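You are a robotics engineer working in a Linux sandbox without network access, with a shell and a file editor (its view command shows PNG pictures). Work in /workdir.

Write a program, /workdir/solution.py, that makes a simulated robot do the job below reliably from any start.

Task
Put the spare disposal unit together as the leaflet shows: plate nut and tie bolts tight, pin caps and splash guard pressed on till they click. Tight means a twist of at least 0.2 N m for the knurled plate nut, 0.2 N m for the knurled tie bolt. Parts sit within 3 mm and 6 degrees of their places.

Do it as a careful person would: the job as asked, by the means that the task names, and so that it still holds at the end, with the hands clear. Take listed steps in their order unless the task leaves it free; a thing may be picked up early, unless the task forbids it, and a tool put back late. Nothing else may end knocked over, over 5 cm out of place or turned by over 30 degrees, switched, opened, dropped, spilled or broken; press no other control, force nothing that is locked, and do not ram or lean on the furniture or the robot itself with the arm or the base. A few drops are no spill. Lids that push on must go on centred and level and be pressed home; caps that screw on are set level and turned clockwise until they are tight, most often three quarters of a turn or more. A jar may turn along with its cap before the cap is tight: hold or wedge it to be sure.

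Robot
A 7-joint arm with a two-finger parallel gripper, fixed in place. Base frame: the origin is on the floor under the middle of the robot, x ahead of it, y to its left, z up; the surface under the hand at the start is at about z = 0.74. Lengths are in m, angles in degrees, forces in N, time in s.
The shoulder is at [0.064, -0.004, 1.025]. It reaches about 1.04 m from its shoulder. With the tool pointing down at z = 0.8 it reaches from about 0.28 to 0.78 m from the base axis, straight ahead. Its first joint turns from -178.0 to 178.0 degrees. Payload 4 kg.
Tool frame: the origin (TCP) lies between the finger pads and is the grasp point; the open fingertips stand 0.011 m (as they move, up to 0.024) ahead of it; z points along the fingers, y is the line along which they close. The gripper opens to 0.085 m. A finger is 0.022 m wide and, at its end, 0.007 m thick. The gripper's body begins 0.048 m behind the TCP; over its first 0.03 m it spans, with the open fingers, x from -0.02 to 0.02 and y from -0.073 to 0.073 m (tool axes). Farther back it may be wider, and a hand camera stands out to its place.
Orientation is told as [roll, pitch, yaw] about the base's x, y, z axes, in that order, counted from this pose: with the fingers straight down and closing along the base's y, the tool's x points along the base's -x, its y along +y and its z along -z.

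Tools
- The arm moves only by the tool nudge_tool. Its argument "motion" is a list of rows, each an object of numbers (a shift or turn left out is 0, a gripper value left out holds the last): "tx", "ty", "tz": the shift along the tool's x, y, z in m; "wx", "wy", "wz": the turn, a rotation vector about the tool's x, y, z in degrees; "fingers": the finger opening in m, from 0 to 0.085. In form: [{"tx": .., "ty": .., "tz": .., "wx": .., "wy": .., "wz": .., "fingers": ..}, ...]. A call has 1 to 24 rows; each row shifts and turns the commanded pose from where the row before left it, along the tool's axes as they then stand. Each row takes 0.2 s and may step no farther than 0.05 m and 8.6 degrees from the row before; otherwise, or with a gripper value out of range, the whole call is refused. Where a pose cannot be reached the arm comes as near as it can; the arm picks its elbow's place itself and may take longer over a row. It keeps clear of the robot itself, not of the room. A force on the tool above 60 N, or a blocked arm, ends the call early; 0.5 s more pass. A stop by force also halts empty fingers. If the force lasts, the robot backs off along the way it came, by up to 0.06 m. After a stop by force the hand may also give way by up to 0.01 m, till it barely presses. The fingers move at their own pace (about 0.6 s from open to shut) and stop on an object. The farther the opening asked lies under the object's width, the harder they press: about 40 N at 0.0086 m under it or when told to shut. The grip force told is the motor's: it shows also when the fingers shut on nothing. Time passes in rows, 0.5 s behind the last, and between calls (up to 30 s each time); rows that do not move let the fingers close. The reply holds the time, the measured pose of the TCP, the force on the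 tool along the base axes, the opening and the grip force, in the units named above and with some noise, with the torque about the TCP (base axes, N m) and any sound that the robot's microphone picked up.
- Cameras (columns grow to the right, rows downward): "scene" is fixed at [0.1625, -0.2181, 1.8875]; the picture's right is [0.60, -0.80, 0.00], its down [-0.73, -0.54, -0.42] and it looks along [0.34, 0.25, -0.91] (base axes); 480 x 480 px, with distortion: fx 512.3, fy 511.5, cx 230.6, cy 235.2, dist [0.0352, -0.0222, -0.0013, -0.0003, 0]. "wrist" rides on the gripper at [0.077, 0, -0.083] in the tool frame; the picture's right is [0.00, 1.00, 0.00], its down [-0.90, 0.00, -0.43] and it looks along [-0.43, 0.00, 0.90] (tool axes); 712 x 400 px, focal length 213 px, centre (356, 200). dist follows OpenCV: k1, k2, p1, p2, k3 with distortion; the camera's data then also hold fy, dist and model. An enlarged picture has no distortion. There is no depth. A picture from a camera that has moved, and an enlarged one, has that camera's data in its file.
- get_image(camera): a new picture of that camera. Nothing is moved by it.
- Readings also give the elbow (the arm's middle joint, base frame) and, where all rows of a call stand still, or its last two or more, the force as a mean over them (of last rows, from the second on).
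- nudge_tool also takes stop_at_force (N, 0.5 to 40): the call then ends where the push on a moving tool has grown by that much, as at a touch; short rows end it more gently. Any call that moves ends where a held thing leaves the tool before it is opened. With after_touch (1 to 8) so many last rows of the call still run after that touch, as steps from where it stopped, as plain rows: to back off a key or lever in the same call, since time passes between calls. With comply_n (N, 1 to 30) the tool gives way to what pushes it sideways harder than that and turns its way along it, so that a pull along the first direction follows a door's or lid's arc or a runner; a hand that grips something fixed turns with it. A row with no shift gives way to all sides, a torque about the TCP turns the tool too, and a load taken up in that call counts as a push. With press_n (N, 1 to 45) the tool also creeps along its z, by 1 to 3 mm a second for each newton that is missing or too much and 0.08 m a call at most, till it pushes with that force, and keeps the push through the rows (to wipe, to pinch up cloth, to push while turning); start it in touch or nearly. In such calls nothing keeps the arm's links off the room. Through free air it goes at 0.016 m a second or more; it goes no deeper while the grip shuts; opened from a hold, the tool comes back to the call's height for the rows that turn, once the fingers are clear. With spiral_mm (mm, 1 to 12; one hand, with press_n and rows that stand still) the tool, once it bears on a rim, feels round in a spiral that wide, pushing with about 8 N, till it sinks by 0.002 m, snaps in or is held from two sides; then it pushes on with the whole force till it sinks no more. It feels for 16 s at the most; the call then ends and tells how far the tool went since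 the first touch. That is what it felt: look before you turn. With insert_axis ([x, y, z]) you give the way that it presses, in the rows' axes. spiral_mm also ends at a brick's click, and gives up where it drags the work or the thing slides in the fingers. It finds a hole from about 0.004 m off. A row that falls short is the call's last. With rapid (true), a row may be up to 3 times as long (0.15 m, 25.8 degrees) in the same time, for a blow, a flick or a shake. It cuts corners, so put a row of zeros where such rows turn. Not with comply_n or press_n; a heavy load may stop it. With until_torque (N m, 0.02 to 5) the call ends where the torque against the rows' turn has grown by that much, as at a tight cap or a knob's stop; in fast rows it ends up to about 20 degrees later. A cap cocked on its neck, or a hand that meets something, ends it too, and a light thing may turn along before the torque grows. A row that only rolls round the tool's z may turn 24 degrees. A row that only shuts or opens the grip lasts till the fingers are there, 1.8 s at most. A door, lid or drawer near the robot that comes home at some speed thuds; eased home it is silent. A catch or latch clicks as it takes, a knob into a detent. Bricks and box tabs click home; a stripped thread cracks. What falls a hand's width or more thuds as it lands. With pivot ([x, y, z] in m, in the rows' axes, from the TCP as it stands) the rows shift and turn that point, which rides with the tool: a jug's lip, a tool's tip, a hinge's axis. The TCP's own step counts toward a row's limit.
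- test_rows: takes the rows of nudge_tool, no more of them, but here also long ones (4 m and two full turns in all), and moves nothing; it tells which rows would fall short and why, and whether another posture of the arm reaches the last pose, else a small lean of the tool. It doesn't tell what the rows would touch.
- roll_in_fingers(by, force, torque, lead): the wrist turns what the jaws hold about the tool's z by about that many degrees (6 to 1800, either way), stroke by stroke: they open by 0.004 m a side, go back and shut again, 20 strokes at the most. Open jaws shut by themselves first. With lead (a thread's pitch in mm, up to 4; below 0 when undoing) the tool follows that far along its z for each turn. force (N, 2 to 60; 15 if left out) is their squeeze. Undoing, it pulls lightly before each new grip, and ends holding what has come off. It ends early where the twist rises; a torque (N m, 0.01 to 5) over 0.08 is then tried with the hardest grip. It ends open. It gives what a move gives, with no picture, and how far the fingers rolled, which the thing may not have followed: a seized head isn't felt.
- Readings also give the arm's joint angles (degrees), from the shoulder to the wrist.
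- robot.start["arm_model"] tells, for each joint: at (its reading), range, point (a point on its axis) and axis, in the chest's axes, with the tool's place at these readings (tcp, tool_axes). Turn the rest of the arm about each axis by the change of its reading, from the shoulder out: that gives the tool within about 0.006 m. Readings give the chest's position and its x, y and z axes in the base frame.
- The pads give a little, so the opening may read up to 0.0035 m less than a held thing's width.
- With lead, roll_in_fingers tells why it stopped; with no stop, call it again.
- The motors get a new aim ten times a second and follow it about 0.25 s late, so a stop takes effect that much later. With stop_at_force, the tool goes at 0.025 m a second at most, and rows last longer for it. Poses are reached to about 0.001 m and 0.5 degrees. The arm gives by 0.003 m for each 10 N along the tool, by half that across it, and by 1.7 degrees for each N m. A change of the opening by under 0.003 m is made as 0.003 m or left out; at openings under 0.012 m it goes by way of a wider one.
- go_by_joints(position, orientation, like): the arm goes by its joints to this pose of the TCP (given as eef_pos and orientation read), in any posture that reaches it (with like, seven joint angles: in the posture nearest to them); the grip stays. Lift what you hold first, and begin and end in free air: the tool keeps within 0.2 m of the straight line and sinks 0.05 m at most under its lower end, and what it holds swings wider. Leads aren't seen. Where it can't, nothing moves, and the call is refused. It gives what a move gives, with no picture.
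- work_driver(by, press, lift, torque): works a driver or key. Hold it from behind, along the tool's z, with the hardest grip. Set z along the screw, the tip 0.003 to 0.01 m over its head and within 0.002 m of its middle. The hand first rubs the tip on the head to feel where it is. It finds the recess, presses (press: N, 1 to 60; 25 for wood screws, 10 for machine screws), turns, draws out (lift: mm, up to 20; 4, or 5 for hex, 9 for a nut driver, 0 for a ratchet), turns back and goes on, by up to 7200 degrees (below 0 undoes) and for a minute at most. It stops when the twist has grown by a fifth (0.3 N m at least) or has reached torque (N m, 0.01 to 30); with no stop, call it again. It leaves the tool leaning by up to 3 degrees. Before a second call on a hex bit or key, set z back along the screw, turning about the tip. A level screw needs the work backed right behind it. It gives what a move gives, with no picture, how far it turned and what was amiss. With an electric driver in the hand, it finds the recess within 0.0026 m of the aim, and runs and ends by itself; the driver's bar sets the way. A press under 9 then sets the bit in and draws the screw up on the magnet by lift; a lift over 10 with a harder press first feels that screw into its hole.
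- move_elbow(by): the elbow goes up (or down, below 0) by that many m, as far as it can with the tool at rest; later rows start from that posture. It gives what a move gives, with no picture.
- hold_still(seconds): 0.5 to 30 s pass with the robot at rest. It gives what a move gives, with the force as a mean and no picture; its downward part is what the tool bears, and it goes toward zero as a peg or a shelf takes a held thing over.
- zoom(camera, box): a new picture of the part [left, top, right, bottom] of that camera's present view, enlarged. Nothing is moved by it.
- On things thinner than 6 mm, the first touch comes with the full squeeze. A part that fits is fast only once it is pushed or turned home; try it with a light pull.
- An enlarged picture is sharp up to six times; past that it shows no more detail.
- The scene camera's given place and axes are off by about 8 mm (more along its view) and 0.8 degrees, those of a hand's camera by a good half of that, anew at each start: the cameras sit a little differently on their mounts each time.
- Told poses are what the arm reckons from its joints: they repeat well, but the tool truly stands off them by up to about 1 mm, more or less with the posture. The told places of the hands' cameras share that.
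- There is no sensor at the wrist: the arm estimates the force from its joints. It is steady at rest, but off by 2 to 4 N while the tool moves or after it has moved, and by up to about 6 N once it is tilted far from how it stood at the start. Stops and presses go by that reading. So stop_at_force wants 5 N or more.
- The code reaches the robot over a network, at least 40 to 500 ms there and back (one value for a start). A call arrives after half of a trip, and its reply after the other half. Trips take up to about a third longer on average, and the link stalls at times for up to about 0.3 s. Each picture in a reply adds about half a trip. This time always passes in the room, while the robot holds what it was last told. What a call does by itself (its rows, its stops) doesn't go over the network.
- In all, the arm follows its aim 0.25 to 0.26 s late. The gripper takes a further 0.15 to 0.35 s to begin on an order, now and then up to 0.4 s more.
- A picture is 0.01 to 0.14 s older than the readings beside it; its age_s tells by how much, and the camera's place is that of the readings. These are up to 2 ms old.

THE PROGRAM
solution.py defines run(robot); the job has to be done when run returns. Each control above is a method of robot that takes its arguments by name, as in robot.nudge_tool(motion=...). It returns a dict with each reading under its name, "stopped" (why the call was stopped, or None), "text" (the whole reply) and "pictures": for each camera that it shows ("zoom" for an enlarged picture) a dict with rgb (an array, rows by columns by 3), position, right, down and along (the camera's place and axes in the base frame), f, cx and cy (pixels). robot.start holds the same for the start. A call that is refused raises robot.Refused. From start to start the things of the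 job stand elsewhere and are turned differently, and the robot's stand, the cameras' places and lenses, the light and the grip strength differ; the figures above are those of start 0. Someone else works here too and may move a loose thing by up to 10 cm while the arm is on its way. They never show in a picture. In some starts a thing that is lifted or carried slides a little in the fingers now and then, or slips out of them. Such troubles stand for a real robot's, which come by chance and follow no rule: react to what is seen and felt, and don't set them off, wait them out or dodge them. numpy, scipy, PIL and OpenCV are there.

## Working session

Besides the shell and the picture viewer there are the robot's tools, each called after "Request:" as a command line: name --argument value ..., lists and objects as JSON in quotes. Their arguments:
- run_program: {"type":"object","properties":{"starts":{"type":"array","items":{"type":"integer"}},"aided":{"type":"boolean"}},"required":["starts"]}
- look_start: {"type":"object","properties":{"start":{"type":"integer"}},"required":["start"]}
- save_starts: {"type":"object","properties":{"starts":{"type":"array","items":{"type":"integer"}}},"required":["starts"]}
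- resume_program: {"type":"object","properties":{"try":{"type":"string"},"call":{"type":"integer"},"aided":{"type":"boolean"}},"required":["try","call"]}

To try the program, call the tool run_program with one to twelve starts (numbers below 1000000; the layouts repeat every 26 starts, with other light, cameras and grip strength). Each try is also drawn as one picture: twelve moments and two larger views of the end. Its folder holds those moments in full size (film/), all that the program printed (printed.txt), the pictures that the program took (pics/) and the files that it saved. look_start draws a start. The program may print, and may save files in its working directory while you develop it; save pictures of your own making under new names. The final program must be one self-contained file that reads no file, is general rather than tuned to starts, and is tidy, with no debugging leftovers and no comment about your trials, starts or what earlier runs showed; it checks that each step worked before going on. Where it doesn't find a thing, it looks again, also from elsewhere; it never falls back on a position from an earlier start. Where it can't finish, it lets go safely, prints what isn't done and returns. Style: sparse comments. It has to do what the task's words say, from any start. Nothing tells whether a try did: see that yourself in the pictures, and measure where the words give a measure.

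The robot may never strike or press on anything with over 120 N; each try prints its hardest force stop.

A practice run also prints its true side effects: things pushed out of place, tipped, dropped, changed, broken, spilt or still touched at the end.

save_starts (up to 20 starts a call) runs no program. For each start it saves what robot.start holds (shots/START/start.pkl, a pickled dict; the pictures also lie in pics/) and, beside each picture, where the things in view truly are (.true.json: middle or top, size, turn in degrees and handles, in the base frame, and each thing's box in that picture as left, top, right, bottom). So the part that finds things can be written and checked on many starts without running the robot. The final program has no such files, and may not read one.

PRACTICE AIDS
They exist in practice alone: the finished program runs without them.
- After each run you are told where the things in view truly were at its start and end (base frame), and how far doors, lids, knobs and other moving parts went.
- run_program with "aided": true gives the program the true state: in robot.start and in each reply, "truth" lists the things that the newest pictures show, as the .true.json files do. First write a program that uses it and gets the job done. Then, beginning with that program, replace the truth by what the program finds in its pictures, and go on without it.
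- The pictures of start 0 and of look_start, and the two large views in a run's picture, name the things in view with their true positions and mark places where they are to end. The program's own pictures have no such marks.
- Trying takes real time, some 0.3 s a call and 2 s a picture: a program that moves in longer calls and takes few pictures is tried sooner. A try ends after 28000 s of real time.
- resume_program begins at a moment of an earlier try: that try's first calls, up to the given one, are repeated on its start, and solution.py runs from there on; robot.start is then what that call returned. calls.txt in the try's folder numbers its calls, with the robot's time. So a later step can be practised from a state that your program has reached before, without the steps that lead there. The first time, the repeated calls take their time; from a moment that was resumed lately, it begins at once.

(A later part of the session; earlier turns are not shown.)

```bash
cd /workdir; cat src/e_arm.py src/f_bench.py
```

```text
# ---------------------------------------------------------------- the arm

class Trouble(Exception):
    """A step did not work out."""


class Hopeless(Trouble):
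    """Trying again would not help."""


def between(A, B, share):
    turn = rotvec(A[:3, :3].T @ B[:3, :3])
    return pose(A[:3, 3] + share * (B[:3, 3] - A[:3, 3]), A[:3, :3] @ rot(share * turn))


def gap(A, B):
    return np.linalg.norm(B[:3, 3] - A[:3, 3]), np.linalg.norm(rotvec(A[:3, :3].T @ B[:3, :3]))


class Arm:
    def __init__(self, robot):
        self.robot, self.reply = robot, robot.start
        self.aim, self.clicks = self.tool, 0
        model = robot.start["arm_model"]
        points = 1000 * (np.array(model["point"] + [model["tcp"]]) + robot.start["chest position"])
        self.shoulder = np.r_[points[0, :2], points[1, 2]]
        self.upper, self.fore, self.hand = (np.linalg.norm(points[i + 2] - points[i]) for i in (1, 3, 5))

    @property
    def tool(self):
        R = Rotation.from_euler("xyz", self.reply["orientation"], degrees=True).as_matrix()
        return pose(1000 * np.array(self.reply["eef_pos"]), R @ DOWN)

    @property
    def opening(self):
        return 1000 * self.reply["grip_width"]

    def joints(self, T):
        """Joint angles with the elbow up, or None out of reach."""
        wrist = T[:3, 3] - self.hand * T[:3, 2] - self.shoulder
        cosine = (wrist @ wrist - self.upper ** 2 - self.fore ** 2) / (2 * self.upper * self.fore)
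        if abs(cosine) > 1:
            return None
        bend = math.acos(cosine)
        lift = math.atan2(math.hypot(*wrist[:2]), wrist[2]) - math.atan2(self.fore * math.sin(bend),
                                                                         self.upper + self.fore * cosine)
        R = (rotz(bearing(wrist)) @ rot([0, math.degrees(lift + bend), 0])).T @ T[:3, :3]
        return np.array([bearing(wrist), math.degrees(lift), 0, math.degrees(bend), -bearing(R[:, 2]), tilt_of(R),
                         wrap(180 - bearing([-R[2, 0], R[2, 1]]))])

    def forward(self, q):
        upper = rotz(q[0]) @ rot([0, q[1], 0])
        fore = upper @ rotz(-q[2]) @ rot([0, q[3], 0])
        R = fore @ rotz(-q[4]) @ rot([0, q[5], 0]) @ rotz(180 - q[6])
        return pose(self.shoulder + self.upper * upper[:, 2] + self.fore * fore[:, 2] + self.hand * R[:, 2], R)

    def room(self, T):
        """Degrees left before the elbow or the wrist nears its end or a stretched posture."""
        q = self.joints(T)
        if q is None:
            return -99.0
        return min(0.6 * (q[3] - 7), 141 - q[3], 125 - abs(q[4]), q[5] - 12, 113 - q[5])

    def call(self, name, **arguments):
        try:
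            self.reply = getattr(self.robot, name)(**arguments)
        except self.robot.Refused as refusal:
            raise Trouble("a move was refused (%s)" % refusal)
        self.clicks += any(sound in str(self.reply.get("heard")) for sound in ("snap", "click"))
        return self.reply

    def rows(self, poses, fingers=None):
        rows, last = [], self.aim
        for T in poses:
            step = inv(last) @ T
            values = np.r_[step[:3, 3] / 1000, rotvec(step[:3, :3])].tolist()
            rows.append(dict(zip(("tx", "ty", "tz", "wx", "wy", "wz"), values)))
            if fingers is not None:
                rows[-1]["fingers"] = float(np.clip(fingers, 0, 85)) / 1000
            last = T
        return rows

    def line(self, goal, stride=45.0, start=None):
        start = self.aim if start is None else start
        length, angle = gap(start, goal)
        n = int(max(length / stride, angle / 8)) + 1
        return [between(start, goal, (i + 1) / n) for i in range(n)]

    def course(self, start, goal):
        """The joint angles that go() passes on its way from start, which is near the present pose."""
        a, b = np.array(self.reply["joint angles"]), self.joints(goal)
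        if self.joints(self.aim) is not None:
            a += wrap(self.joints(start) - self.joints(self.aim))
        return np.linspace(a, b, int(np.abs(b - a) @ [0.8, 0.8, 0.5, 0.6, 0.3, 0.4, 0.1]) + 2)

    def swing(self, start, goal):
        poses = [self.forward(q) for q in self.course(start, goal)[:-1]]
        error = start[:3, 3] - poses[0][:3, 3]
        return [shifted(T, (1 - i / len(poses)) * error) for i, T in enumerate(poses)] + [goal]

    def go(self, goal):
        """Goes by the joints, in stages where the way bends too much for one, and by rows where that is refused."""
        course, way = self.course(self.aim, goal), self.swing(self.aim, goal)
        sag = min(way[0][2, 3], goal[2, 3]) - min(T[2, 3] for T in way)
        stages = np.linspace(0, len(way) - 1, max(len(way) // 70, int(sag / 35)) + 2).astype(int)
        for first, last in itertools.pairwise(stages):
            angles = Rotation.from_matrix(way[last][:3, :3] @ DOWN).as_euler("xyz", degrees=True)
            try:
                self.call("go_by_joints", position=(way[last][:3, 3] / 1000).tolist(), orientation=angles.tolist(),
                          like=course[last].tolist())
            except Trouble:
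                marks = [self.aim, *way[first + 3:last:3], way[last]]
                self.follow([T for a, b in itertools.pairwise(marks) for T in self.line(b, 45, a)])
            else:
                self.arrive(way[last])

    def arrive(self, goal):
        length, angle = gap(goal, self.tool)
        self.aim = self.tool if length > 1.6 or angle > 0.8 else goal
        stopped, force = self.reply["stopped"], np.array(self.reply["force"])
        if stopped and np.linalg.norm(force) > 15:
            self.call("nudge_tool", motion=self.rows(self.line(shifted(self.aim, 20 * unit(force)), 10)))
            self.aim = self.tool
        if stopped or length > 20 or angle > 6:
            raise Trouble("a move fell short (%s)" % (stopped or "out of reach"))

    def follow(self, poses, fingers=None):
        for batch in itertools.batched(poses + poses[-1:], 24):
            self.call("nudge_tool", motion=self.rows(batch, fingers))
            self.arrive(batch[-1])

    def move(self, goal, stride=30.0, fingers=None):
        """Moves straight through free air."""
        self.follow(self.line(goal, stride), fingers)

    def feel(self, poses, force):
        """Moves till it meets that force; tells whether it did."""
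        for batch in itertools.batched(poses, 24):
            if self.call("nudge_tool", motion=self.rows(batch), stop_at_force=force)["stopped"]:
                way = [between(a, b, s) for a, b in zip([self.aim, *batch], batch) for s in np.linspace(0, 1, 20)]
                self.aim = min(way, key=lambda T: gap(T, self.tool)[0])
                return True
            self.aim = batch[-1]
        return False

    def lower(self, goal, stride):
        """Feels its way to the goal and tells how far above it the tool ends."""
        # The force reading jumps at times without a touch, so a stop is put to the test.
        for force in (8, 13):
            if not self.feel(self.line(goal, stride), force) or gap(self.tool, goal)[0] < 1.2:
                break
        return self.tool[2, 3] - goal[2, 3]

    def grip(self, opening):
        self.call("nudge_tool", motion=self.rows([self.aim], opening))


class HandCamera:
    def __init__(self, arm):
        self.arm = arm
        self.lens = arm.robot.start["pictures"]["wrist"]
        self.correction = np.eye(4)
        self.offsets = []

    def look(self, points=None, box=None, most=6.0):
        """An enlarged picture that holds these points, or that box."""
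        tool, size = self.arm.tool, np.array(self.lens["rgb"].shape[1::-1], float)
        if box is None:
            q = apply(inv(tool @ MOUNT @ self.correction), points)
            uv = self.lens["f"] * q[:, :2] / np.maximum(q[:, 2:], 10) + [self.lens["cx"], self.lens["cy"]]
            low, high = uv.min(0).clip(0, size), uv.max(0).clip(0, size)
            half = size / 2 * np.clip(((high - low) / size).max(), 1 / most, 0.85)
            middle = np.clip((low + high) / 2, half, size - half)
            box = np.r_[middle - half, middle + half].tolist()
        picture = dict(self.arm.robot.zoom(camera="wrist", box=box)["pictures"]["zoom"])
        # The camera's place and the tool's are told from origins that lie slightly apart.
        self.offsets.append((tool @ MOUNT)[:3, 3] / 1000 - picture["position"])
        picture["position"] = picture["position"] + np.median(self.offsets, axis=0)
        tool = camera_pose(picture) @ inv(MOUNT)
        return View(picture, self.correction, tool, [(finger_shape(self.arm.opening), tool, 0.6)])


# ---------------------------------------------------------------- what stands where

COUNTS = {"bolt": 3, "cap": 2, "lug": 2}
SHELVES = {"motor": 86, "plate": 4, "rack": 12, "block": 40, "guard": 16, "hopper": 54, "mount": 9}
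# Many things look a little like the plain lug, and knurled edges show poorly from near.
LEEWAY = {"lug": -0.15, "nut": 0.05, "bolt": 0.05}
WIDE = [170, 38, 542, 247]
CUBE = np.array(list(itertools.product((-1, 1), repeat=3)))


class Thing:
    def __init__(self, kind, T):
        self.kind, self.shape, self.T = kind, SHAPES[kind], T
        self.on_unit, self.clicked = kind == "motor", False

    @property
    def middle(self):
        return apply(self.T, self.shape.ball[0])

    @property
    def points(self):
        return apply(self.T, self.shape.points[::3])

    @property
    def toppled(self):
        return self.kind != "bolt" and tilt_of(self.T) > 45

    @property
    def resting_tilt(self):
        return min(TILTS[self.kind], key=lambda tilt: abs(tilt - tilt_of(self.T)))

    def clearance(self, balls):
        near = np.linalg.norm(balls[:, :3] - self.middle, axis=1) < balls[:, 3] + self.shape.ball[1] + 40
        if not near.any():
            return 40.0
        return (self.shape.distance(apply(inv(self.T), balls[near, :3])) - balls[near, 3]).min()

    def overlaps(self, other):
        core = self.middle + 0.85 * (self.points - self.middle)
        return max(np.mean(other.shape.distance(apply(inv(other.T), p)) < 1) for p in (core, self.points)) > 0.25


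class Bench:
    """The things on the table, how to see them and how to move among them."""

    def __init__(self, robot):
        self.arm = Arm(robot)
        self.camera = HandCamera(self.arm)
        self.scene = View(robot.start["pictures"]["scene"])
        self.things, self.misses, self.mishaps, self.lost = [], [], [], {}
        self.table, self.air, self.area = None, None, None
        self.held, self.grasp, self.width, self.target = None, None, None, None

    def all(self, kind):
        return [t for t in self.things if t.kind == kind]

    def the(self, kind):
        return self.all(kind)[0]

    def missing(self):
        return [kind for kind in LOOKS if len(self.all(kind)) < COUNTS.get(kind, 1)]

    def forget(self, thing):
        self.things.remove(thing)
        self.lost[thing.kind], self.held = thing.middle, None

    def lose(self, thing, why):
        self.misses.append((thing.kind, thing.T))
        self.forget(thing)
        raise Trouble(why)

    def loose(self, kind, near):
        """The nearest such part that is not yet on the unit."""
        if all(t.on_unit for t in self.all(kind)):
            self.search(kind, self.lost.get(kind))
        return min((t for t in self.all(kind) if not t.on_unit), key=lambda t: apart(t.T, near))

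    def free_spots(self, thing):
        """The two roomiest places for a part in the part of the table that is easily reached."""
        radius = 70 if thing.kind == "bolt" else thing.shape.ball[1]
        x, y, w, h = cv2.boundingRect(self.table)
        others, spots = [t for t in self.things if t is not thing], []
        for spot in itertools.product(range(x, x + w, 15), range(y, y + h, 15)):
            if 350 < math.dist(spot, self.arm.shoulder[:2]) < 620:
                ball = np.array([[*spot, TABLE + 10, radius]])
                room = min(cv2.pointPolygonTest(self.table, spot, True) - radius, *(t.clearance(ball) for t in others))
                spots.append((min(room, 35) - 0.03 * math.dist(spot, thing.middle[:2]), spot))
        best = max(spots)[1]
        return [np.array(best), np.array(max(s for s in spots if math.dist(s[1], best) > 25)[1])]

    # ---- moving

    def clearance(self, tools, opening, but=None):
        """The least gap that the hand, and what it holds, leaves at any of these poses."""
        balls = hand_balls(opening)
        if self.held and self.held is not but:
            load = apply(self.grasp, self.held.shape.points[::4])
            balls = np.vstack([balls, np.c_[load, np.zeros(len(load))]])
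        balls = np.vstack([np.c_[apply(T, balls[:, :3]), balls[:, 3]] for T in tools])
        gaps = [t.clearance(balls) for t in self.things if t not in (self.held, but)]
        gaps.append((balls[:, 2] - balls[:, 3] - TABLE)[balls[:, 3] > 5].min())
        return min(gaps)

    def within_reach(self, T, pivot=None):
        """That pose, leant about the pivot or the TCP till the arm reaches it."""
        axis = polar(1, bearing(apply(T, -self.arm.hand * UP) - self.arm.shoulder) + 90)
        poses = (nudged(T, np.r_[0, 0, 0, angle * axis], T[:3, 3] if pivot is None else pivot)
                 for angle in sorted(range(-50, 51), key=abs))
        return next((leant for leant in poses if self.arm.room(leant) >= 0), T)

    def lift(self, by):
        self.arm.move(self.within_reach(raised(self.arm.aim, by)), 15)

    def travel(self, goal, fingers=None):
        """Goes to a pose in free air, over whatever is in the way."""
        arm = self.arm
        opening = arm.opening if fingers is None else fingers
        least = min(0, self.clearance([arm.aim, goal], opening)) - 2
        levels = np.arange(max(TABLE + 125, min(arm.aim[2, 3], goal[2, 3])), TABLE + 500, 20)
        for wanted, level in itertools.product((22, 6), levels):
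            a, b = (self.within_reach(raised(T, max(0, level - T[2, 3]))) for T in (arm.aim, goal))
            if (min(arm.room(a), arm.room(b)) >= 0 and self.clearance(arm.swing(a, b), opening) >= wanted
                    and self.clearance(arm.line(a, 10) + arm.line(goal, 10, b), opening) >= least):
                break
        else:
            raise Trouble("there is no free way for the arm")
        if gap(arm.aim, a)[0] > 1 or fingers is not None and abs(fingers - arm.opening) > 2:
            arm.move(a, fingers=fingers)
        arm.go(b)
        arm.move(goal)

    # ---- looking

    def screen(self, view, but=None):
        view.screens[1:] = [(t.shape, t.T, 0.4) for t in self.things if t is not but]
        return view

    def look_at(self, thing, margin=6.0, points=None):
        if self.held:
            self.held.T = self.arm.tool @ self.grasp
        points = ((thing.points[::2] if points is None else points)[:, None] + margin * CUBE).reshape(-1, 3)
        view = self.camera.look(points, most=2.8 if thing.kind == "nut" else 6.0)
        if self.held:
            self.held.T = view.tool @ self.grasp
        return self.screen(view, thing)

    def look_down(self, place, height):
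        """A wide view from above that place, or from as near as the room is known to be free."""
        while self.air is not None and cv2.pointPolygonTest(self.air, place[:2].tolist(), True) < 0:
            place = place + 10 * unit(self.the("motor").middle - place)
        side = math.copysign(90, self.arm.reply["joint angles"][6])
        R = rotz(bearing(place[:2] - self.arm.shoulder[:2]) - side) @ DOWN @ rot([0, 10, 0])
        spot = np.array([*place[:2], TABLE])
        self.travel(self.within_reach(pose(spot + height * UP - R @ MOUNT[:3, 3], R), spot), 85)
        return self.camera.look(box=WIDE)

    def touches(self, thing):
        balls = np.c_[thing.points, np.zeros(len(thing.points))]
        return any(t.clearance(balls) < 3 for t in self.things if t is not thing)

    def postures(self, view, thing):
        """The fit for each way in which a thing may lie, with a bonus for the likelier ones."""
        kind = thing.kind
        if kind == "bolt" and tilt_of(thing.T) < 20:
            return [(0, standing(view, thing.T))]
        T = settle(view, kind, scan(view, thing.shape, [thing.T], 6, 0.6))
        sides = list(tumbled(view, kind, T))
        fits = [(0.03, settle(view, kind, true_up(view, kind, T))), *((0, T) for T in sides)]
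        if kind != "block" and self.touches(thing):
            fits += [(-0.08, leaning(view, kind, T)) for T in sides]
        return fits

    def recognise(self, thing):
        """Looks closely how a loose thing lies, and tells how well the picture bears that out."""
        view, kind, shape = self.look_at(thing, 10), thing.kind, thing.shape
        fits = [(evidence(view, shape, T) * min(1, share_in_view(view, shape, T) / 0.6), bonus, T)
                for bonus, T in self.postures(view, thing)]
        score, _, thing.T = max(fits, key=lambda f: f[0] + f[1])
        return score + LEEWAY.get(kind, 0) - 0.2 * (colour_share(view, kind, thing.T) < 0.3)

    def confirm(self, thing):
        if self.recognise(thing) < 0.4:
            self.lose(thing, "it is not where it was")

    def borne(self, thing):
        return underside(thing.kind, thing.T) < TABLE + 3 + RACK * (thing.kind == "gasket") or self.touches(thing)

    def plausible(self, thing):
        return self.borne(thing) and not any(thing.overlaps(t) for t in self.things)

    def add(self, thing, view):
        self.things.append(thing)
        if thing.kind == "gasket" and abs(thing.T[2, 3] - TABLE - RACK) < 4 and not self.touches(thing):
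            self.things = [t for t in self.things if t.kind != "rack"]
            self.things.append(Thing("rack", find_rack(self.screen(view), thing.T)))

    def take_stock(self, views, kinds=LOOKS):
        """Adds the missing things that these views show."""
        for kind in (k for k in self.missing() if k in kinds):
            found = [(*f, view) for view in views for f in detect(self.screen(view), kind)]
            for score, T, view in sorted(found, key=lambda f: -f[0]):
                if score > LOOKS[kind][3] and kind in self.missing() and self.plausible(Thing(kind, T)):
                    self.add(Thing(kind, T), view)

    def arc(self, outward):
        """Places along an arc over the table."""
        middle = self.scene.on_level(self.scene.centre, TABLE) - self.arm.shoulder
        radius = np.clip(np.linalg.norm(middle[:2]), 420, 600) + outward
        way = math.copysign(1, bearing(middle) - bearing(self.arm.aim[:3, 3] - self.arm.shoulder))
        return [self.arm.shoulder + polar(radius, bearing(middle) + way * turn) for turn in range(-60, 61, 20)]

    def sweep(self, outward):
        return [self.look_down(place, 430) for place in self.arc(outward)]

    def candidates(self, view, kind):
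        """What may be such a thing in a wide view."""
        shelves = [round(t.T[2, 3]) + SHELVES[t.kind] for t in self.things
                   if t.kind in SHELVES and view.covers(view.project(t.middle))]
        things = [Thing(kind, T) for score, T in detect(view, kind, shelves) if score > 0.38 * LOOKS[kind][3]]
        things = list(filter(self.borne, things))[:3]
        if kind == "bolt":
            holes = [block.T @ pose((x, 0, 6)) for block in self.all("block") for x in BLOCK_HOLES]
            holes += [self.the("motor").T @ pose(polar(EAR_RADIUS, ear, 102)) for ear in EARS]
            things += [Thing(kind, T) for T in holes if colour_share(view, kind, T) > 0.4]
        return things

    def search(self, kind, near):
        """Looks for a missing thing from above a place, from round it, and then all over the table."""
        motor = self.the("motor")
        places = [] if near is None else [near] + [near + polar(110, a) for a in (0, 120, 240)]
        places += [motor.middle + polar(150, a) for a in range(0, 360, 72)] + self.arc(-110) + self.arc(70)[::-1]
        seen = [(-math.inf, None, None)]
        for place in places:
            view = self.screen(self.look_down(place, 330))
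            for thing in self.candidates(view, kind):
                if (score := self.recognise(thing)) > 0.42 and self.plausible(thing):
                    misses = sum(k == kind and apart(T, thing.T) < 8 for k, T in self.misses)
                    seen.append((score - 0.04 * misses, thing, view))
                if seen[-1][0] > 0.7:
                    break
            score, thing, view = max(seen, key=lambda s: s[0])
            if score > 0.54:
                break
        if not thing:
            raise Hopeless("it was not found")
        self.add(thing, view)

    def calibrate(self, views):
        """Finds how the hand camera really sits, from views of the motor from all sides."""
        motor = self.the("motor")
        views = [v for v in views if share_in_view(self.screen(v, motor), motor.shape, motor.T) > 0.8]
        facing = bearing(motor.T[:3, 3] - self.arm.shoulder)
        side = math.copysign(1, self.arm.reply["joint angles"][6])
        for turn, lean, height in ((140, 0, 175), (50, 10, 190), (-50, 0, 175), (-140, -10, 200)):
            R = rotz(facing - side * turn) @ DOWN @ rot([0, lean, 0])
            self.travel(self.within_reach(pose(motor.T[:3, 3] + polar(-15, facing, height), R)))
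            views.append(self.look_at(motor, 10))
        for span in (24, 3):
            sightings = []
            for view in views:
                poses = [shifted(motor.T, z * view.camera[:3, 2]) for z in range(-span, span + 1, 3)]
                T = scan(view, motor.shape, poses, span, 1.2, view.camera[:3, :2].T)
                sightings.append(fit([view], motor.shape, T, [5, 5, 5, 0.7, 0.7, 1.5], (8, 6, 5, 4, 3, 2, 2),
                                     pivot=apply(T, 105 * UP)))
            scores = np.array([shown(v, motor.shape, T, 1.5) for v, T in zip(views, sightings)])
            good = np.flatnonzero(scores > 0.75 * scores.max())
            self.camera.correction, motor.T = solve_mount([views[i] for i in good], [sightings[i] for i in good])
            for view in views:
                view.camera = view.told @ self.camera.correction
        motor.T = max((motor.T @ pose(R=rotz(turn)) for turn in (0, 120, 240)),
                      key=lambda T: sum(shown(v, OUTLET, T @ OUTLET_PLACE, 2.5) for v in views))

    def survey(self):
        views = []
        for outward in (0, -110, 80):
            views += self.sweep(outward)
            self.take_stock(views, ["motor"])
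            if self.all("motor"):
                break
        else:
            raise Trouble("the motor was not found")
        self.calibrate(views)
        for view in views:
            view.camera = view.told @ self.camera.correction
        self.take_stock(views, ["gasket"])
        work = np.vstack([t.points for t in self.things])
        self.things.append(Thing("leaflet", find_leaflet(views, self.scene, work)))
        self.take_stock(views)
        for outward in (-130, 60):
            if self.missing():
                self.take_stock(self.sweep(outward))
        self.mark_out()
        while self.missing():
            self.search(self.missing()[0], None)
            self.mark_out()

    def mark_out(self):
        """Outlines the table, the air that the camera may enter, and the area for the wrist."""
        feet = np.vstack([t.points[t.points[:, 2] < TABLE + 30] for t in self.things])
        self.table, self.air, self.area = (cv2.convexHull(np.vstack([feet, *more])[:, :2].astype(np.float32))
                                           for more in ([], self.arc(0), [self.arm.shoulder]))
```

```bash
cd /workdir; cat src/g_hand.py
```

```text
# ---------------------------------------------------------------- handling the parts

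# A grip: distance from the part's axis, width, the heights between which it holds, and from which sides.
Grip = namedtuple("Grip", "radius width low top sides", defaults=[range(0, 360, 15)])
# push: distance from the axis and opening at which the fingertips press on the part's top.
# seat: its height on its base; entry and release: how far above that it engages and is let go.
Part = namedtuple("Part", "name grips push base seat entry release")
PARTS = {
    "seal": Part("shaft seal", [Grip(0, 30, 1.5, 8)], (0, 14), "motor", 85.5, 36.5, 0),
    "plate": Part("turning plate", [Grip(0, 28, 5.5, 15, np.arange(7.5, 360, 15))], (0, 14), "motor", 93.3, 28.7, 0),
    "nut": Part("plate nut", [Grip(0, 26, 8, 20)], None, "motor", 109.3, 12.7, 9),
    "lug": Part("swivel lug", [Grip(0, 26.8, 2, 10, (90, 270)), Grip(0, 12.9, 2, 10, (0, 180))],
                (0, 14), "plate", 4, 18, 0),
    "cap": Part("pin cap", [Grip(0, 14, 3, 11)], (0, 0), "plate", 14.3, 8, 1.5),
    "ring": Part("slotted ring", [Grip(48.9, 5.3, 20, 35)], (49.5, 0), "motor", 85.3, 19.7, 0),
    "gasket": Part("gasket", [Grip(56.4, 11.2, -3, 5.5), Grip(56.4, 11.2, 1.5, 5.5)],
                   (48.9, 12), "motor", 105, 15.5, 14.0),
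    "hopper": Part("hopper", [Grip(39.8, 6.4, 64, 86)], (0, 74), "motor", 110.9, 13.1, 0),
    "bolt": Part("tie bolt", [Grip(0, 25, 76, 88), Grip(0, 6, 45, 63), Grip(0, 6, 20, 40)],
                 None, "motor", 95.7, 9.3, 5.3),
    "mount": Part("mounting ring", [Grip(48.9, 13.4, 4, 9)], (39.8, 13), "hopper", 54, 32, 28.6),
    "guard": Part("splash guard", [Grip(34, 28, 6, 16)], (0, 74), "hopper", 75, 11, 7),
}
PITCH = {"nut": 1.5, "bolt": 1.0}
CLICKING = ("cap", "guard")
LEANS = (0, -8, 8, -15, 15, -22, 22, -30, 30, -38, 38)
STAND_OFF = 70
ASIDE = ((0, 0), (0, 0), (1, 0), (-1, 0), (0, 1), (0, -1), (2, 0), (-2, 0))
Plan = namedtuple("Plan", "grasp width seat")
Site = namedtuple("Site", "base place entry release")


def takes(thing, grip, leans):
    """Tool poses that take a resting part in that grip, leaning by these angles from its axis."""
    T, tip, lying = thing.T, finger_tip(grip.width), tilt_of(thing.T) > 45
    for side, flip, lean in itertools.product(grip.sides, (0, 180) if grip.radius else (0,), leans):
        R = T[:3, :3] @ rotz(side - 90 + flip) @ DOWN @ rot([0, lean, 0])
        middle = apply(T, polar(grip.radius, side, (grip.low * (not thing.toppled) + grip.top) / 2))
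        if lying:
            floor = max(thing.points[:, 2].min() + 2 + (grip.width / 2 + 12.5) * abs(R[2, 1]), middle[2] - 10)
        else:
            floor = max(apply(T, polar(grip.radius, side, grip.low))[2], TABLE + 1)
        steep = -R[2, 2] > (0.9 if thing.toppled else 0.45)
        if steep and (middle[2] > floor + 2 if lying else abs(R[2, 1]) < 0.16):
            along = np.clip(-12 * R[2, 0], -3, 3)
            depth = (middle[2] - floor - (11 - abs(along)) * abs(R[2, 0])) / -R[2, 2]
            yield pose(middle - R @ [along, 0, tip - depth], R)


def pinches(thing):
    """Tool poses that pinch a small part from any side, however it lies, with their widths and bites."""
    body = apply(thing.T, (HEAD if thing.kind == "bolt" else thing.shape).points)
    for side, lean in itertools.product(range(0, 360, 15), range(-40, 73, 8)):
        R, slant = rotz(bearing(thing.T[:, 1]) + side) @ DOWN @ rot([0, lean, 0]), math.sin(math.radians(lean))
        width = np.ptp(body @ R[:, 1])
        foot = np.r_[body.mean(0)[:2] + 3 * R[:2, 2], body[:, 2].min() + 1.5 + (11 - 9 * abs(slant)) * abs(slant)]
        for back in range(0, 21, 4) if width < 40 else ():
            tip = foot - R @ [-9 * slant, 0, back]
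            held = (body - tip) @ R
            if (bite := -held[np.abs(held[:, 0]) < 10, 2].min(initial=0)) > 3:
                yield pose(tip - finger_tip(width) * R[:, 2], R), width, bite


def free_opening(kind, width):
    """The opening at which the fingers can be lifted off a part."""
    return (25 if kind == "bolt" else width) + 8


def period_of(kind):
    return 0 if kind == "bolt" else LOOKS[kind][2]


def seat_of(site, base=None):
    base = site.base.T if base is None else base
    return pose(base[:3, 3], rotz(bearing(base[:, 0]))) @ pose(site.place)


def ends(site, kind):
    """The poses in which a part may be let go at a site."""
    return [seat_of(site) @ pose(site.release * UP, rotz(turn)) for turn in range(0, 360, period_of(kind) or 15)]


def aligned(seat, thing):
    """The seat, turned as near to a part's pose as that part's symmetry allows."""
    turn, period = rotvec(seat[:3, :3].T @ thing.T[:3, :3])[2], period_of(thing.kind)
    return seat @ pose(R=rotz(period * round(turn / period) if period else turn))


class Handler(Bench):
    """Picks parts up and puts them down."""

    def over_unit(self, seat):
        """How far above that seat a part clears the whole unit."""
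        return max(t.points[:, 2].max() for t in self.things if t.on_unit) + 12 - seat[2, 3]

    def strain(self, T, rise):
        lean, wrist = 180 - tilt_of(T), apply(T, -self.arm.hand * UP)
        room = min(self.arm.room(T), self.arm.room(raised(T, rise)))
        if room < 0 or cv2.pointPolygonTest(self.area, wrist[:2].tolist(), True) < -140:
            return math.inf
        room = min(room, 165 - 0.4 * lean - abs(self.arm.joints(T)[6]))
        mishaps = sum(apart(M, T) < 15 and abs(M[2, 3] - T[2, 3]) < 70 and gap(M, T)[1] < 40 for M in self.mishaps)
        return math.inf if room < 0 else 0.1 * max(0, 10 - room) + (lean / 20) ** 1.5 + 1.5 * mishaps

    def crowding(self, T, opening, but=None):
        room = self.clearance([raised(T, h) for h in (*range(0, 50, 5), 60, 75, 95, 120, 150)], opening, but)
        return math.inf if room < 0 else 0.4 * max(0, 3.5 - room) + 3 * max(0, 1 - room)

    def hindrance(self, T, width, thing):
        """As crowding, for fingers that must also catch nothing else as they close."""
        return math.inf if self.clearance([T], width + 4, thing) < 0 else self.crowding(T, width + 10)

    def easiest(self, poses, rise, opening, but, extra=lambda T: 0.0):
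        """The hand pose that is best reached from above."""
        roll = self.arm.reply["joint angles"][6]
        costs = [(self.strain(T, rise) + self.crowding(T, opening, but) + extra(T)
                  + abs(self.arm.joints(T)[6] - roll) / 400, T) for T in poses if self.strain(T, rise) < math.inf]
        cost, best = min(costs, key=lambda c: c[0], default=(math.inf, None))
        if cost == math.inf:
            raise Trouble("the hand has no room there")
        return best

    def plan(self, thing, seats, leans=None):
        """The easiest grasp that also lets the hand bring the part down to one of the seats."""
        arm, options, known = self.arm, [], {}

        def once(measure, T, *more):
            key = (measure.__name__, *np.round(T[:3].ravel(), 2))
            if key not in known:
                known[key] = measure(T, *more)
            return known[key]

        rise = max(self.over_unit(seats[0]), 45)
        leans = leans or (range(-60, 11, 10) if thing.kind == "bolt" else LEANS)
        picks = [(rank, grip.width, pick) for rank, grip in enumerate(PARTS[thing.kind].grips)
                 for pick in takes(thing, grip, leans)]
        for rank, width, pick in picks:
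            grasp, strain = inv(pick) @ thing.T, self.strain(pick, 45) + 2 * rank + 15 * abs(pick[2, 1])
            for seat in seats if strain < math.inf else ():
                place = seat @ inv(grasp)
                cost = strain + once(self.strain, place, rise) if abs(place[2, 1]) < 0.3 else math.inf
                if cost < math.inf:
                    roll = [arm.reply["joint angles"][6], once(arm.joints, pick)[6], once(arm.joints, place)[6]]
                    options.append((cost + np.abs(np.diff(roll)).sum() / 400, pick, place, Plan(grasp, width, seat)))
        least, best = math.inf, None
        for cost, pick, place, plan in sorted(options, key=lambda o: o[0]):
            if cost >= least:
                break
            cost += once(self.hindrance, pick, plan.width, thing)
            if cost < least:
                openings = plan.width, free_opening(thing.kind, plan.width)
                cost += max(once(self.crowding, place, opening, thing) for opening in openings)
            if cost < least:
                least, best = cost, plan
        return best

    def pick(self, thing, plan):
        arm, (grasp, width, _) = self.arm, plan
        self.travel(raised(thing.T @ inv(grasp), 45), width + 10)
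        self.confirm(thing)
        goal = thing.T @ inv(grasp)
        if gap(arm.aim, goal)[1] > 20 or min(self.clearance([goal], width + more, thing) for more in (4, 10)) < -1:
            raise Trouble("it lies otherwise than it seemed")
        arm.move(raised(goal, 32))
        if arm.lower(goal, 5) > 2:
            self.lose(thing, "the fingers met something")
        # A hard grip squashes the seal's bore.
        arm.grip(width - (4 if thing.kind == "seal" else 9))
        lag = inv(arm.tool) @ goal
        self.grasp = pose(lag[:3, 3] * [1, 0, 1], rot(rotvec(lag[:3, :3]) * [0, 1, 0])) @ grasp
        self.held, self.width, self.target = thing, width, None
        if not self.holds():
            self.lose(thing, "the fingers did not close on it")
        arm.move(raised(arm.aim, 45), 20)

    def holds(self):
        return max(1, self.width - 6) < self.arm.opening < self.width + 3 and self.arm.reply["gripper_force"] > 2

    def check_grasp(self):
        """Sees how the held part sits in the fingers."""
        thing = self.held
        if not self.holds():
            raise Trouble("it slipped out of the fingers")
        view = self.look_at(thing, 8)
        axes, pivot = view.tool[:3, :3], apply(view.tool, 18 * UP)
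        fits = []
        for span, swings in ((1.5, [0]), (7, range(-15, 16, 3))):
            poses = [nudged(thing.T, np.r_[0, 0, 0, axes @ [side, swing, 0]], pivot)
                     for swing in swings for side in ((-1.5, 0, 1.5) if thing.kind == "bolt" else [0])]
            T = scan(view, thing.shape, poses, span, 0.5, axes[:, [0, 2 if span > 2 else 1]].T)
            T = true_up(view, thing.kind, scan(view, thing.shape, [T], 0.5, 0.25, axes[:, :2].T))
            T = fit([view], thing.shape, T, [0.6 * span, 0.5, 0.6 * span, 1, 2, 1], (8, 6, 4, 3, 2, 2), axes, pivot)
            fits.append((shown(view, thing.shape, T) - 0.015 * span, T))
        score, thing.T = max(fits, key=lambda f: f[0])
        if score < 0.25:
            raise Trouble("it does not sit well in the fingers")
        self.grasp = inv(view.tool) @ thing.T

    def release(self):
        thing, arm = self.held, self.arm
        thing.T, self.held = arm.tool @ self.grasp, None
        arm.grip(free_opening(thing.kind, self.width))
        self.lift(35)

    def set_down(self, rests):
        """Puts the held part on the table, in one of these poses."""
        thing, arm = self.held, self.arm
        self.target, opening = None, free_opening(thing.kind, self.width)
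        goal = self.easiest([raised(T, 1) @ inv(self.grasp) for T in rests], 45, opening, thing)
        self.travel(raised(goal, 45))
        arm.lower(raised(goal, max(0, TABLE - apply(goal, hand_balls(arm.opening)[:, :3])[:, 2].min())), 4)
        self.release()
        thing.T = goal @ self.grasp
        topple = (thing.resting_tilt - tilt_of(thing.T)) * unit(np.cross(UP, thing.T[:3, 2]))
        T = nudged(thing.T, np.r_[0, 0, 0, topple], thing.middle)
        thing.T = raised(T, TABLE - underside(thing.kind, T))

    def rests(self, thing, tilt):
        spins = range(0, 180, 30) if thing.resting_tilt == 180 else [0]
        return [rest(thing.kind, spot, turn, tilt) @ pose(R=rotz(spin))
                for spot in self.free_spots(thing) for turn in range(0, 360, 30) for spin in spins]

    def sight(self, site):
        """Where a seat is, as seen from the hand's present place."""
        base, mouth = site.base, apply(seat_of(site), site.entry * UP)
        view = self.look_at(base, 25, mouth[None]) if self.held.kind == "bolt" else self.look_at(base)
        if base.kind == "plate":
            base.T = pose(base.T[:3, 3], true_up(view, base.kind, base.T)[:3, :3])
        T = scan(view, base.shape, [base.T], 1.0, 0.25, view.camera[:3, :2].T)
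        sigma = [0.5, 0.5, 0.3, 0, 0, 2 * (base.kind == "plate")]
        return seat_of(site, fit([view], base.shape, T, sigma, (4, 3, 2, 2)))

    def bring_near(self, base):
        """Carries the held part low over the table, for as much of the way as is free."""
        arm, middle = self.arm, apply(self.arm.aim @ self.grasp, self.held.shape.ball[0])
        turn = wrap(bearing(base.middle - arm.shoulder) - bearing(middle - arm.shoulder))
        way = arm.line(nudged(arm.aim, np.r_[(base.middle - middle)[:2], 0, 0, 0, turn], middle), 10)
        free = list(itertools.takewhile(lambda T: arm.room(T) >= 0 and self.clearance([T], arm.opening) > 12, way))
        if len(free) > 8:
            arm.move(free[-5])

    def carry(self, site, end):
        self.target = site
        self.bring_near(site.base)
        self.travel(raised(end, max(site.entry - site.release + 12, self.over_unit(end))) @ inv(self.grasp))
        self.check_grasp()

    def insert(self, site):
        """Brings the held part down to where it is let go, and tells its seat."""
        thing, arm, depth = self.held, self.arm, site.entry - site.release
        goal = raised(aligned(seat_of(site), thing), site.release) @ inv(self.grasp)
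        for aside in ASIDE:
            if arm.room(raised(goal, depth + 6)) < -4 or self.clearance([goal], arm.opening, thing) < -3:
                raise Trouble("the hand has no room there")
            arm.lower(raised(goal, depth + 6), 5)
            self.check_grasp()
            seat = aligned(self.sight(site), thing)
            goal = shifted(raised(seat, site.release) @ inv(self.grasp), rotz(bearing(arm.aim[:, 1]) + 90)[:, :2] @ aside)
            arm.move(raised(goal, depth + 3))
            for above in (depth - 8, 0) if depth > 30 else (0,):
                if (short := arm.lower(raised(goal, above), 2)) > 2:
                    break
            print("DEPTH", thing.kind, (arm.tool[:3, 3] - goal[:3, 3]).round(2))
            if not self.holds():
                raise Trouble("it slipped out of the fingers")
            if short < 2:
                return seat
            arm.move(raised(goal, depth + 9), 10)
        raise Trouble("it does not go into its place")

    def inspect(self, thing, seat, entry):
        """Looks how a part stands over its seat."""
        view = self.look_at(thing, 10)
        heights = np.arange(0, min(entry, 36) + 3, 1.5)
        square, askew = [raised(seat, h) for h in heights], []
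        if thing.kind in ("gasket", "mount", "ring", "guard"):
            askew = [raised(seat, h) @ pose(R=rot(polar(tilt, side)))
                     for h in heights[2::2] for tilt in (4, 8) if h > 0.7 * tilt for side in range(0, 360, 45)]
        if thing.kind == "bolt":
            askew = [nudged(raised(seat, h), np.r_[0, 0, 0, polar(tilt, side)], apply(seat, 66 * UP))
                     for h in (1, 9) for tilt in range(2, 17, 2) for side in range(0, 360, 15)]
        fits = []
        for poses in filter(None, (square, askew)):
            T = true_up(view, thing.kind, scan(view, thing.shape, poses, 0.5, 0.5))
            T = fit([view], thing.shape, T, [0.6, 0.6, 1.5, 1, 1, 2 if period_of(thing.kind) else 0])
            fits.append((shown(view, thing.shape, T) - 0.05 * (poses is askew), T))
        score, thing.T = max(fits, key=lambda f: f[0])
        if score < 0.4:
            self.lose(thing, "it is not seen in its place")

    def stands(self, thing):
        """The holes of the block, in which a lying bolt can be stood up."""
        if thing.kind != "bolt" or tilt_of(thing.T) < 45:
            return []
        block = self.loose("block", thing.T)
        self.look_down(block.middle, 270)
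        self.confirm(block)
        return [Site(block, (x, 0, 6), 34, 4) for x in BLOCK_HOLES]

    def regrasp(self, thing, site):
        """Leaves a part where it can be taken in a better grasp."""
        stands = self.stands(thing)
        for stand in stands:
            if plan := self.plan(thing, ends(stand, thing.kind)):
                self.pick(thing, plan)
                self.carry(stand, plan.seat)
                seat = self.insert(stand)
                self.release()
                thing.T = seat
                return
        # A toppled part is turned most of the way on to its next side, and settles there.
        tilt = thing.resting_tilt - 70 * thing.toppled
        for onward in [site] + stands[:1]:
            rests = [T for T in self.rests(thing, tilt)
                     if thing.kind != "bolt" or self.plan(Thing(thing.kind, T), ends(onward, thing.kind))]
            if plan := rests and self.plan(thing, rests, range(-180, 180, 10)):
                self.pick(thing, plan)
                return self.set_down([plan.seat])
        self.draw_out(thing)

    def way_out(self, thing):
        """The easiest pinch that the hand reaches along its own axis, as pose and width."""
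        least, best = math.inf, None
        for T, width, bite in pinches(thing):
            way = [T @ pose(-back * UP) for back in range(0, STAND_OFF + 1, 5)]
            cost = self.strain(T, 0) + self.strain(way[-1], 45) + 0.7 * max(0, 12 - bite)
            if cost < least and min(self.clearance([T], width + more, thing) for more in (0, 9)) >= 0:
                if (room := self.clearance(way, width + 9)) >= 0:
                    cost += self.crowding(way[-1], width + 9) + 2 * max(0, 3 - room)
                    least, best = (cost, (T, width)) if cost < least else (least, best)
        return best

    def draw_out(self, thing):
        """Takes a part out of a tight corner and leaves it in the open."""
        if not (way := self.way_out(thing)):
            self.lose(thing, "it lies where the hand cannot take it")
        arm, (goal, width), seen = self.arm, way, focus(thing.kind, thing.T)
        self.travel(goal @ pose(-STAND_OFF * UP), width + 9)
        self.confirm(thing)
        goal = shifted(goal, (focus(thing.kind, thing.T) - seen) * [1, 1, 0])
        arm.move(goal @ pose(-STAND_OFF * UP))
        arm.lower(goal, 5)
        arm.grip(width - 12)
        self.held, self.grasp, self.width, self.target = thing, inv(arm.tool) @ thing.T, width, None
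        if arm.reply["gripper_force"] < 2:
            self.lose(thing, "the fingers did not close on it")
        self.width = arm.opening
        arm.move(goal @ pose(-STAND_OFF * UP), 10)
        self.set_down([nudged(thing.T, np.r_[spot - seen[:2], TABLE - underside(thing.kind, thing.T), 0, 0, turn], seen)
                       for spot in self.free_spots(thing) for turn in range(0, 360, 30)])
        self.lose(thing, "it had to be moved first")

    def fetch(self, thing, site):
        """Takes a part and carries it over that site."""
        for _ in range(5):
            if plan := not thing.toppled and self.plan(thing, ends(site, thing.kind)):
                self.pick(thing, plan)
                return self.carry(site, plan.seat)
            self.regrasp(thing, site)
        raise Trouble("no grasp brings it to its place")

    def recover(self):
        """Gets the hand free and empty after a mishap."""
        arm, thing, site = self.arm, self.held, self.target
        if thing:
            thing.T = arm.tool @ self.grasp
        if thing and self.holds():
            self.lift(np.clip(self.over_unit(thing.T), 0, 110))
            return self.set_down(self.rests(thing, thing.resting_tilt))
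        if thing:
            self.forget(thing)
        arm.grip(free_opening(thing and thing.kind, arm.opening))
        self.lift(40 * (arm.aim[2, 3] < TABLE + 300))
        if thing and site and site.base.on_unit and apart(thing.T, seat_of(site)) < 50:
            # It may have fallen into its place.
            thing.T = aligned(seat_of(site), thing)
            self.things.append(thing)
            self.inspect(thing, thing.T, site.entry)
            thing.on_unit = True
```

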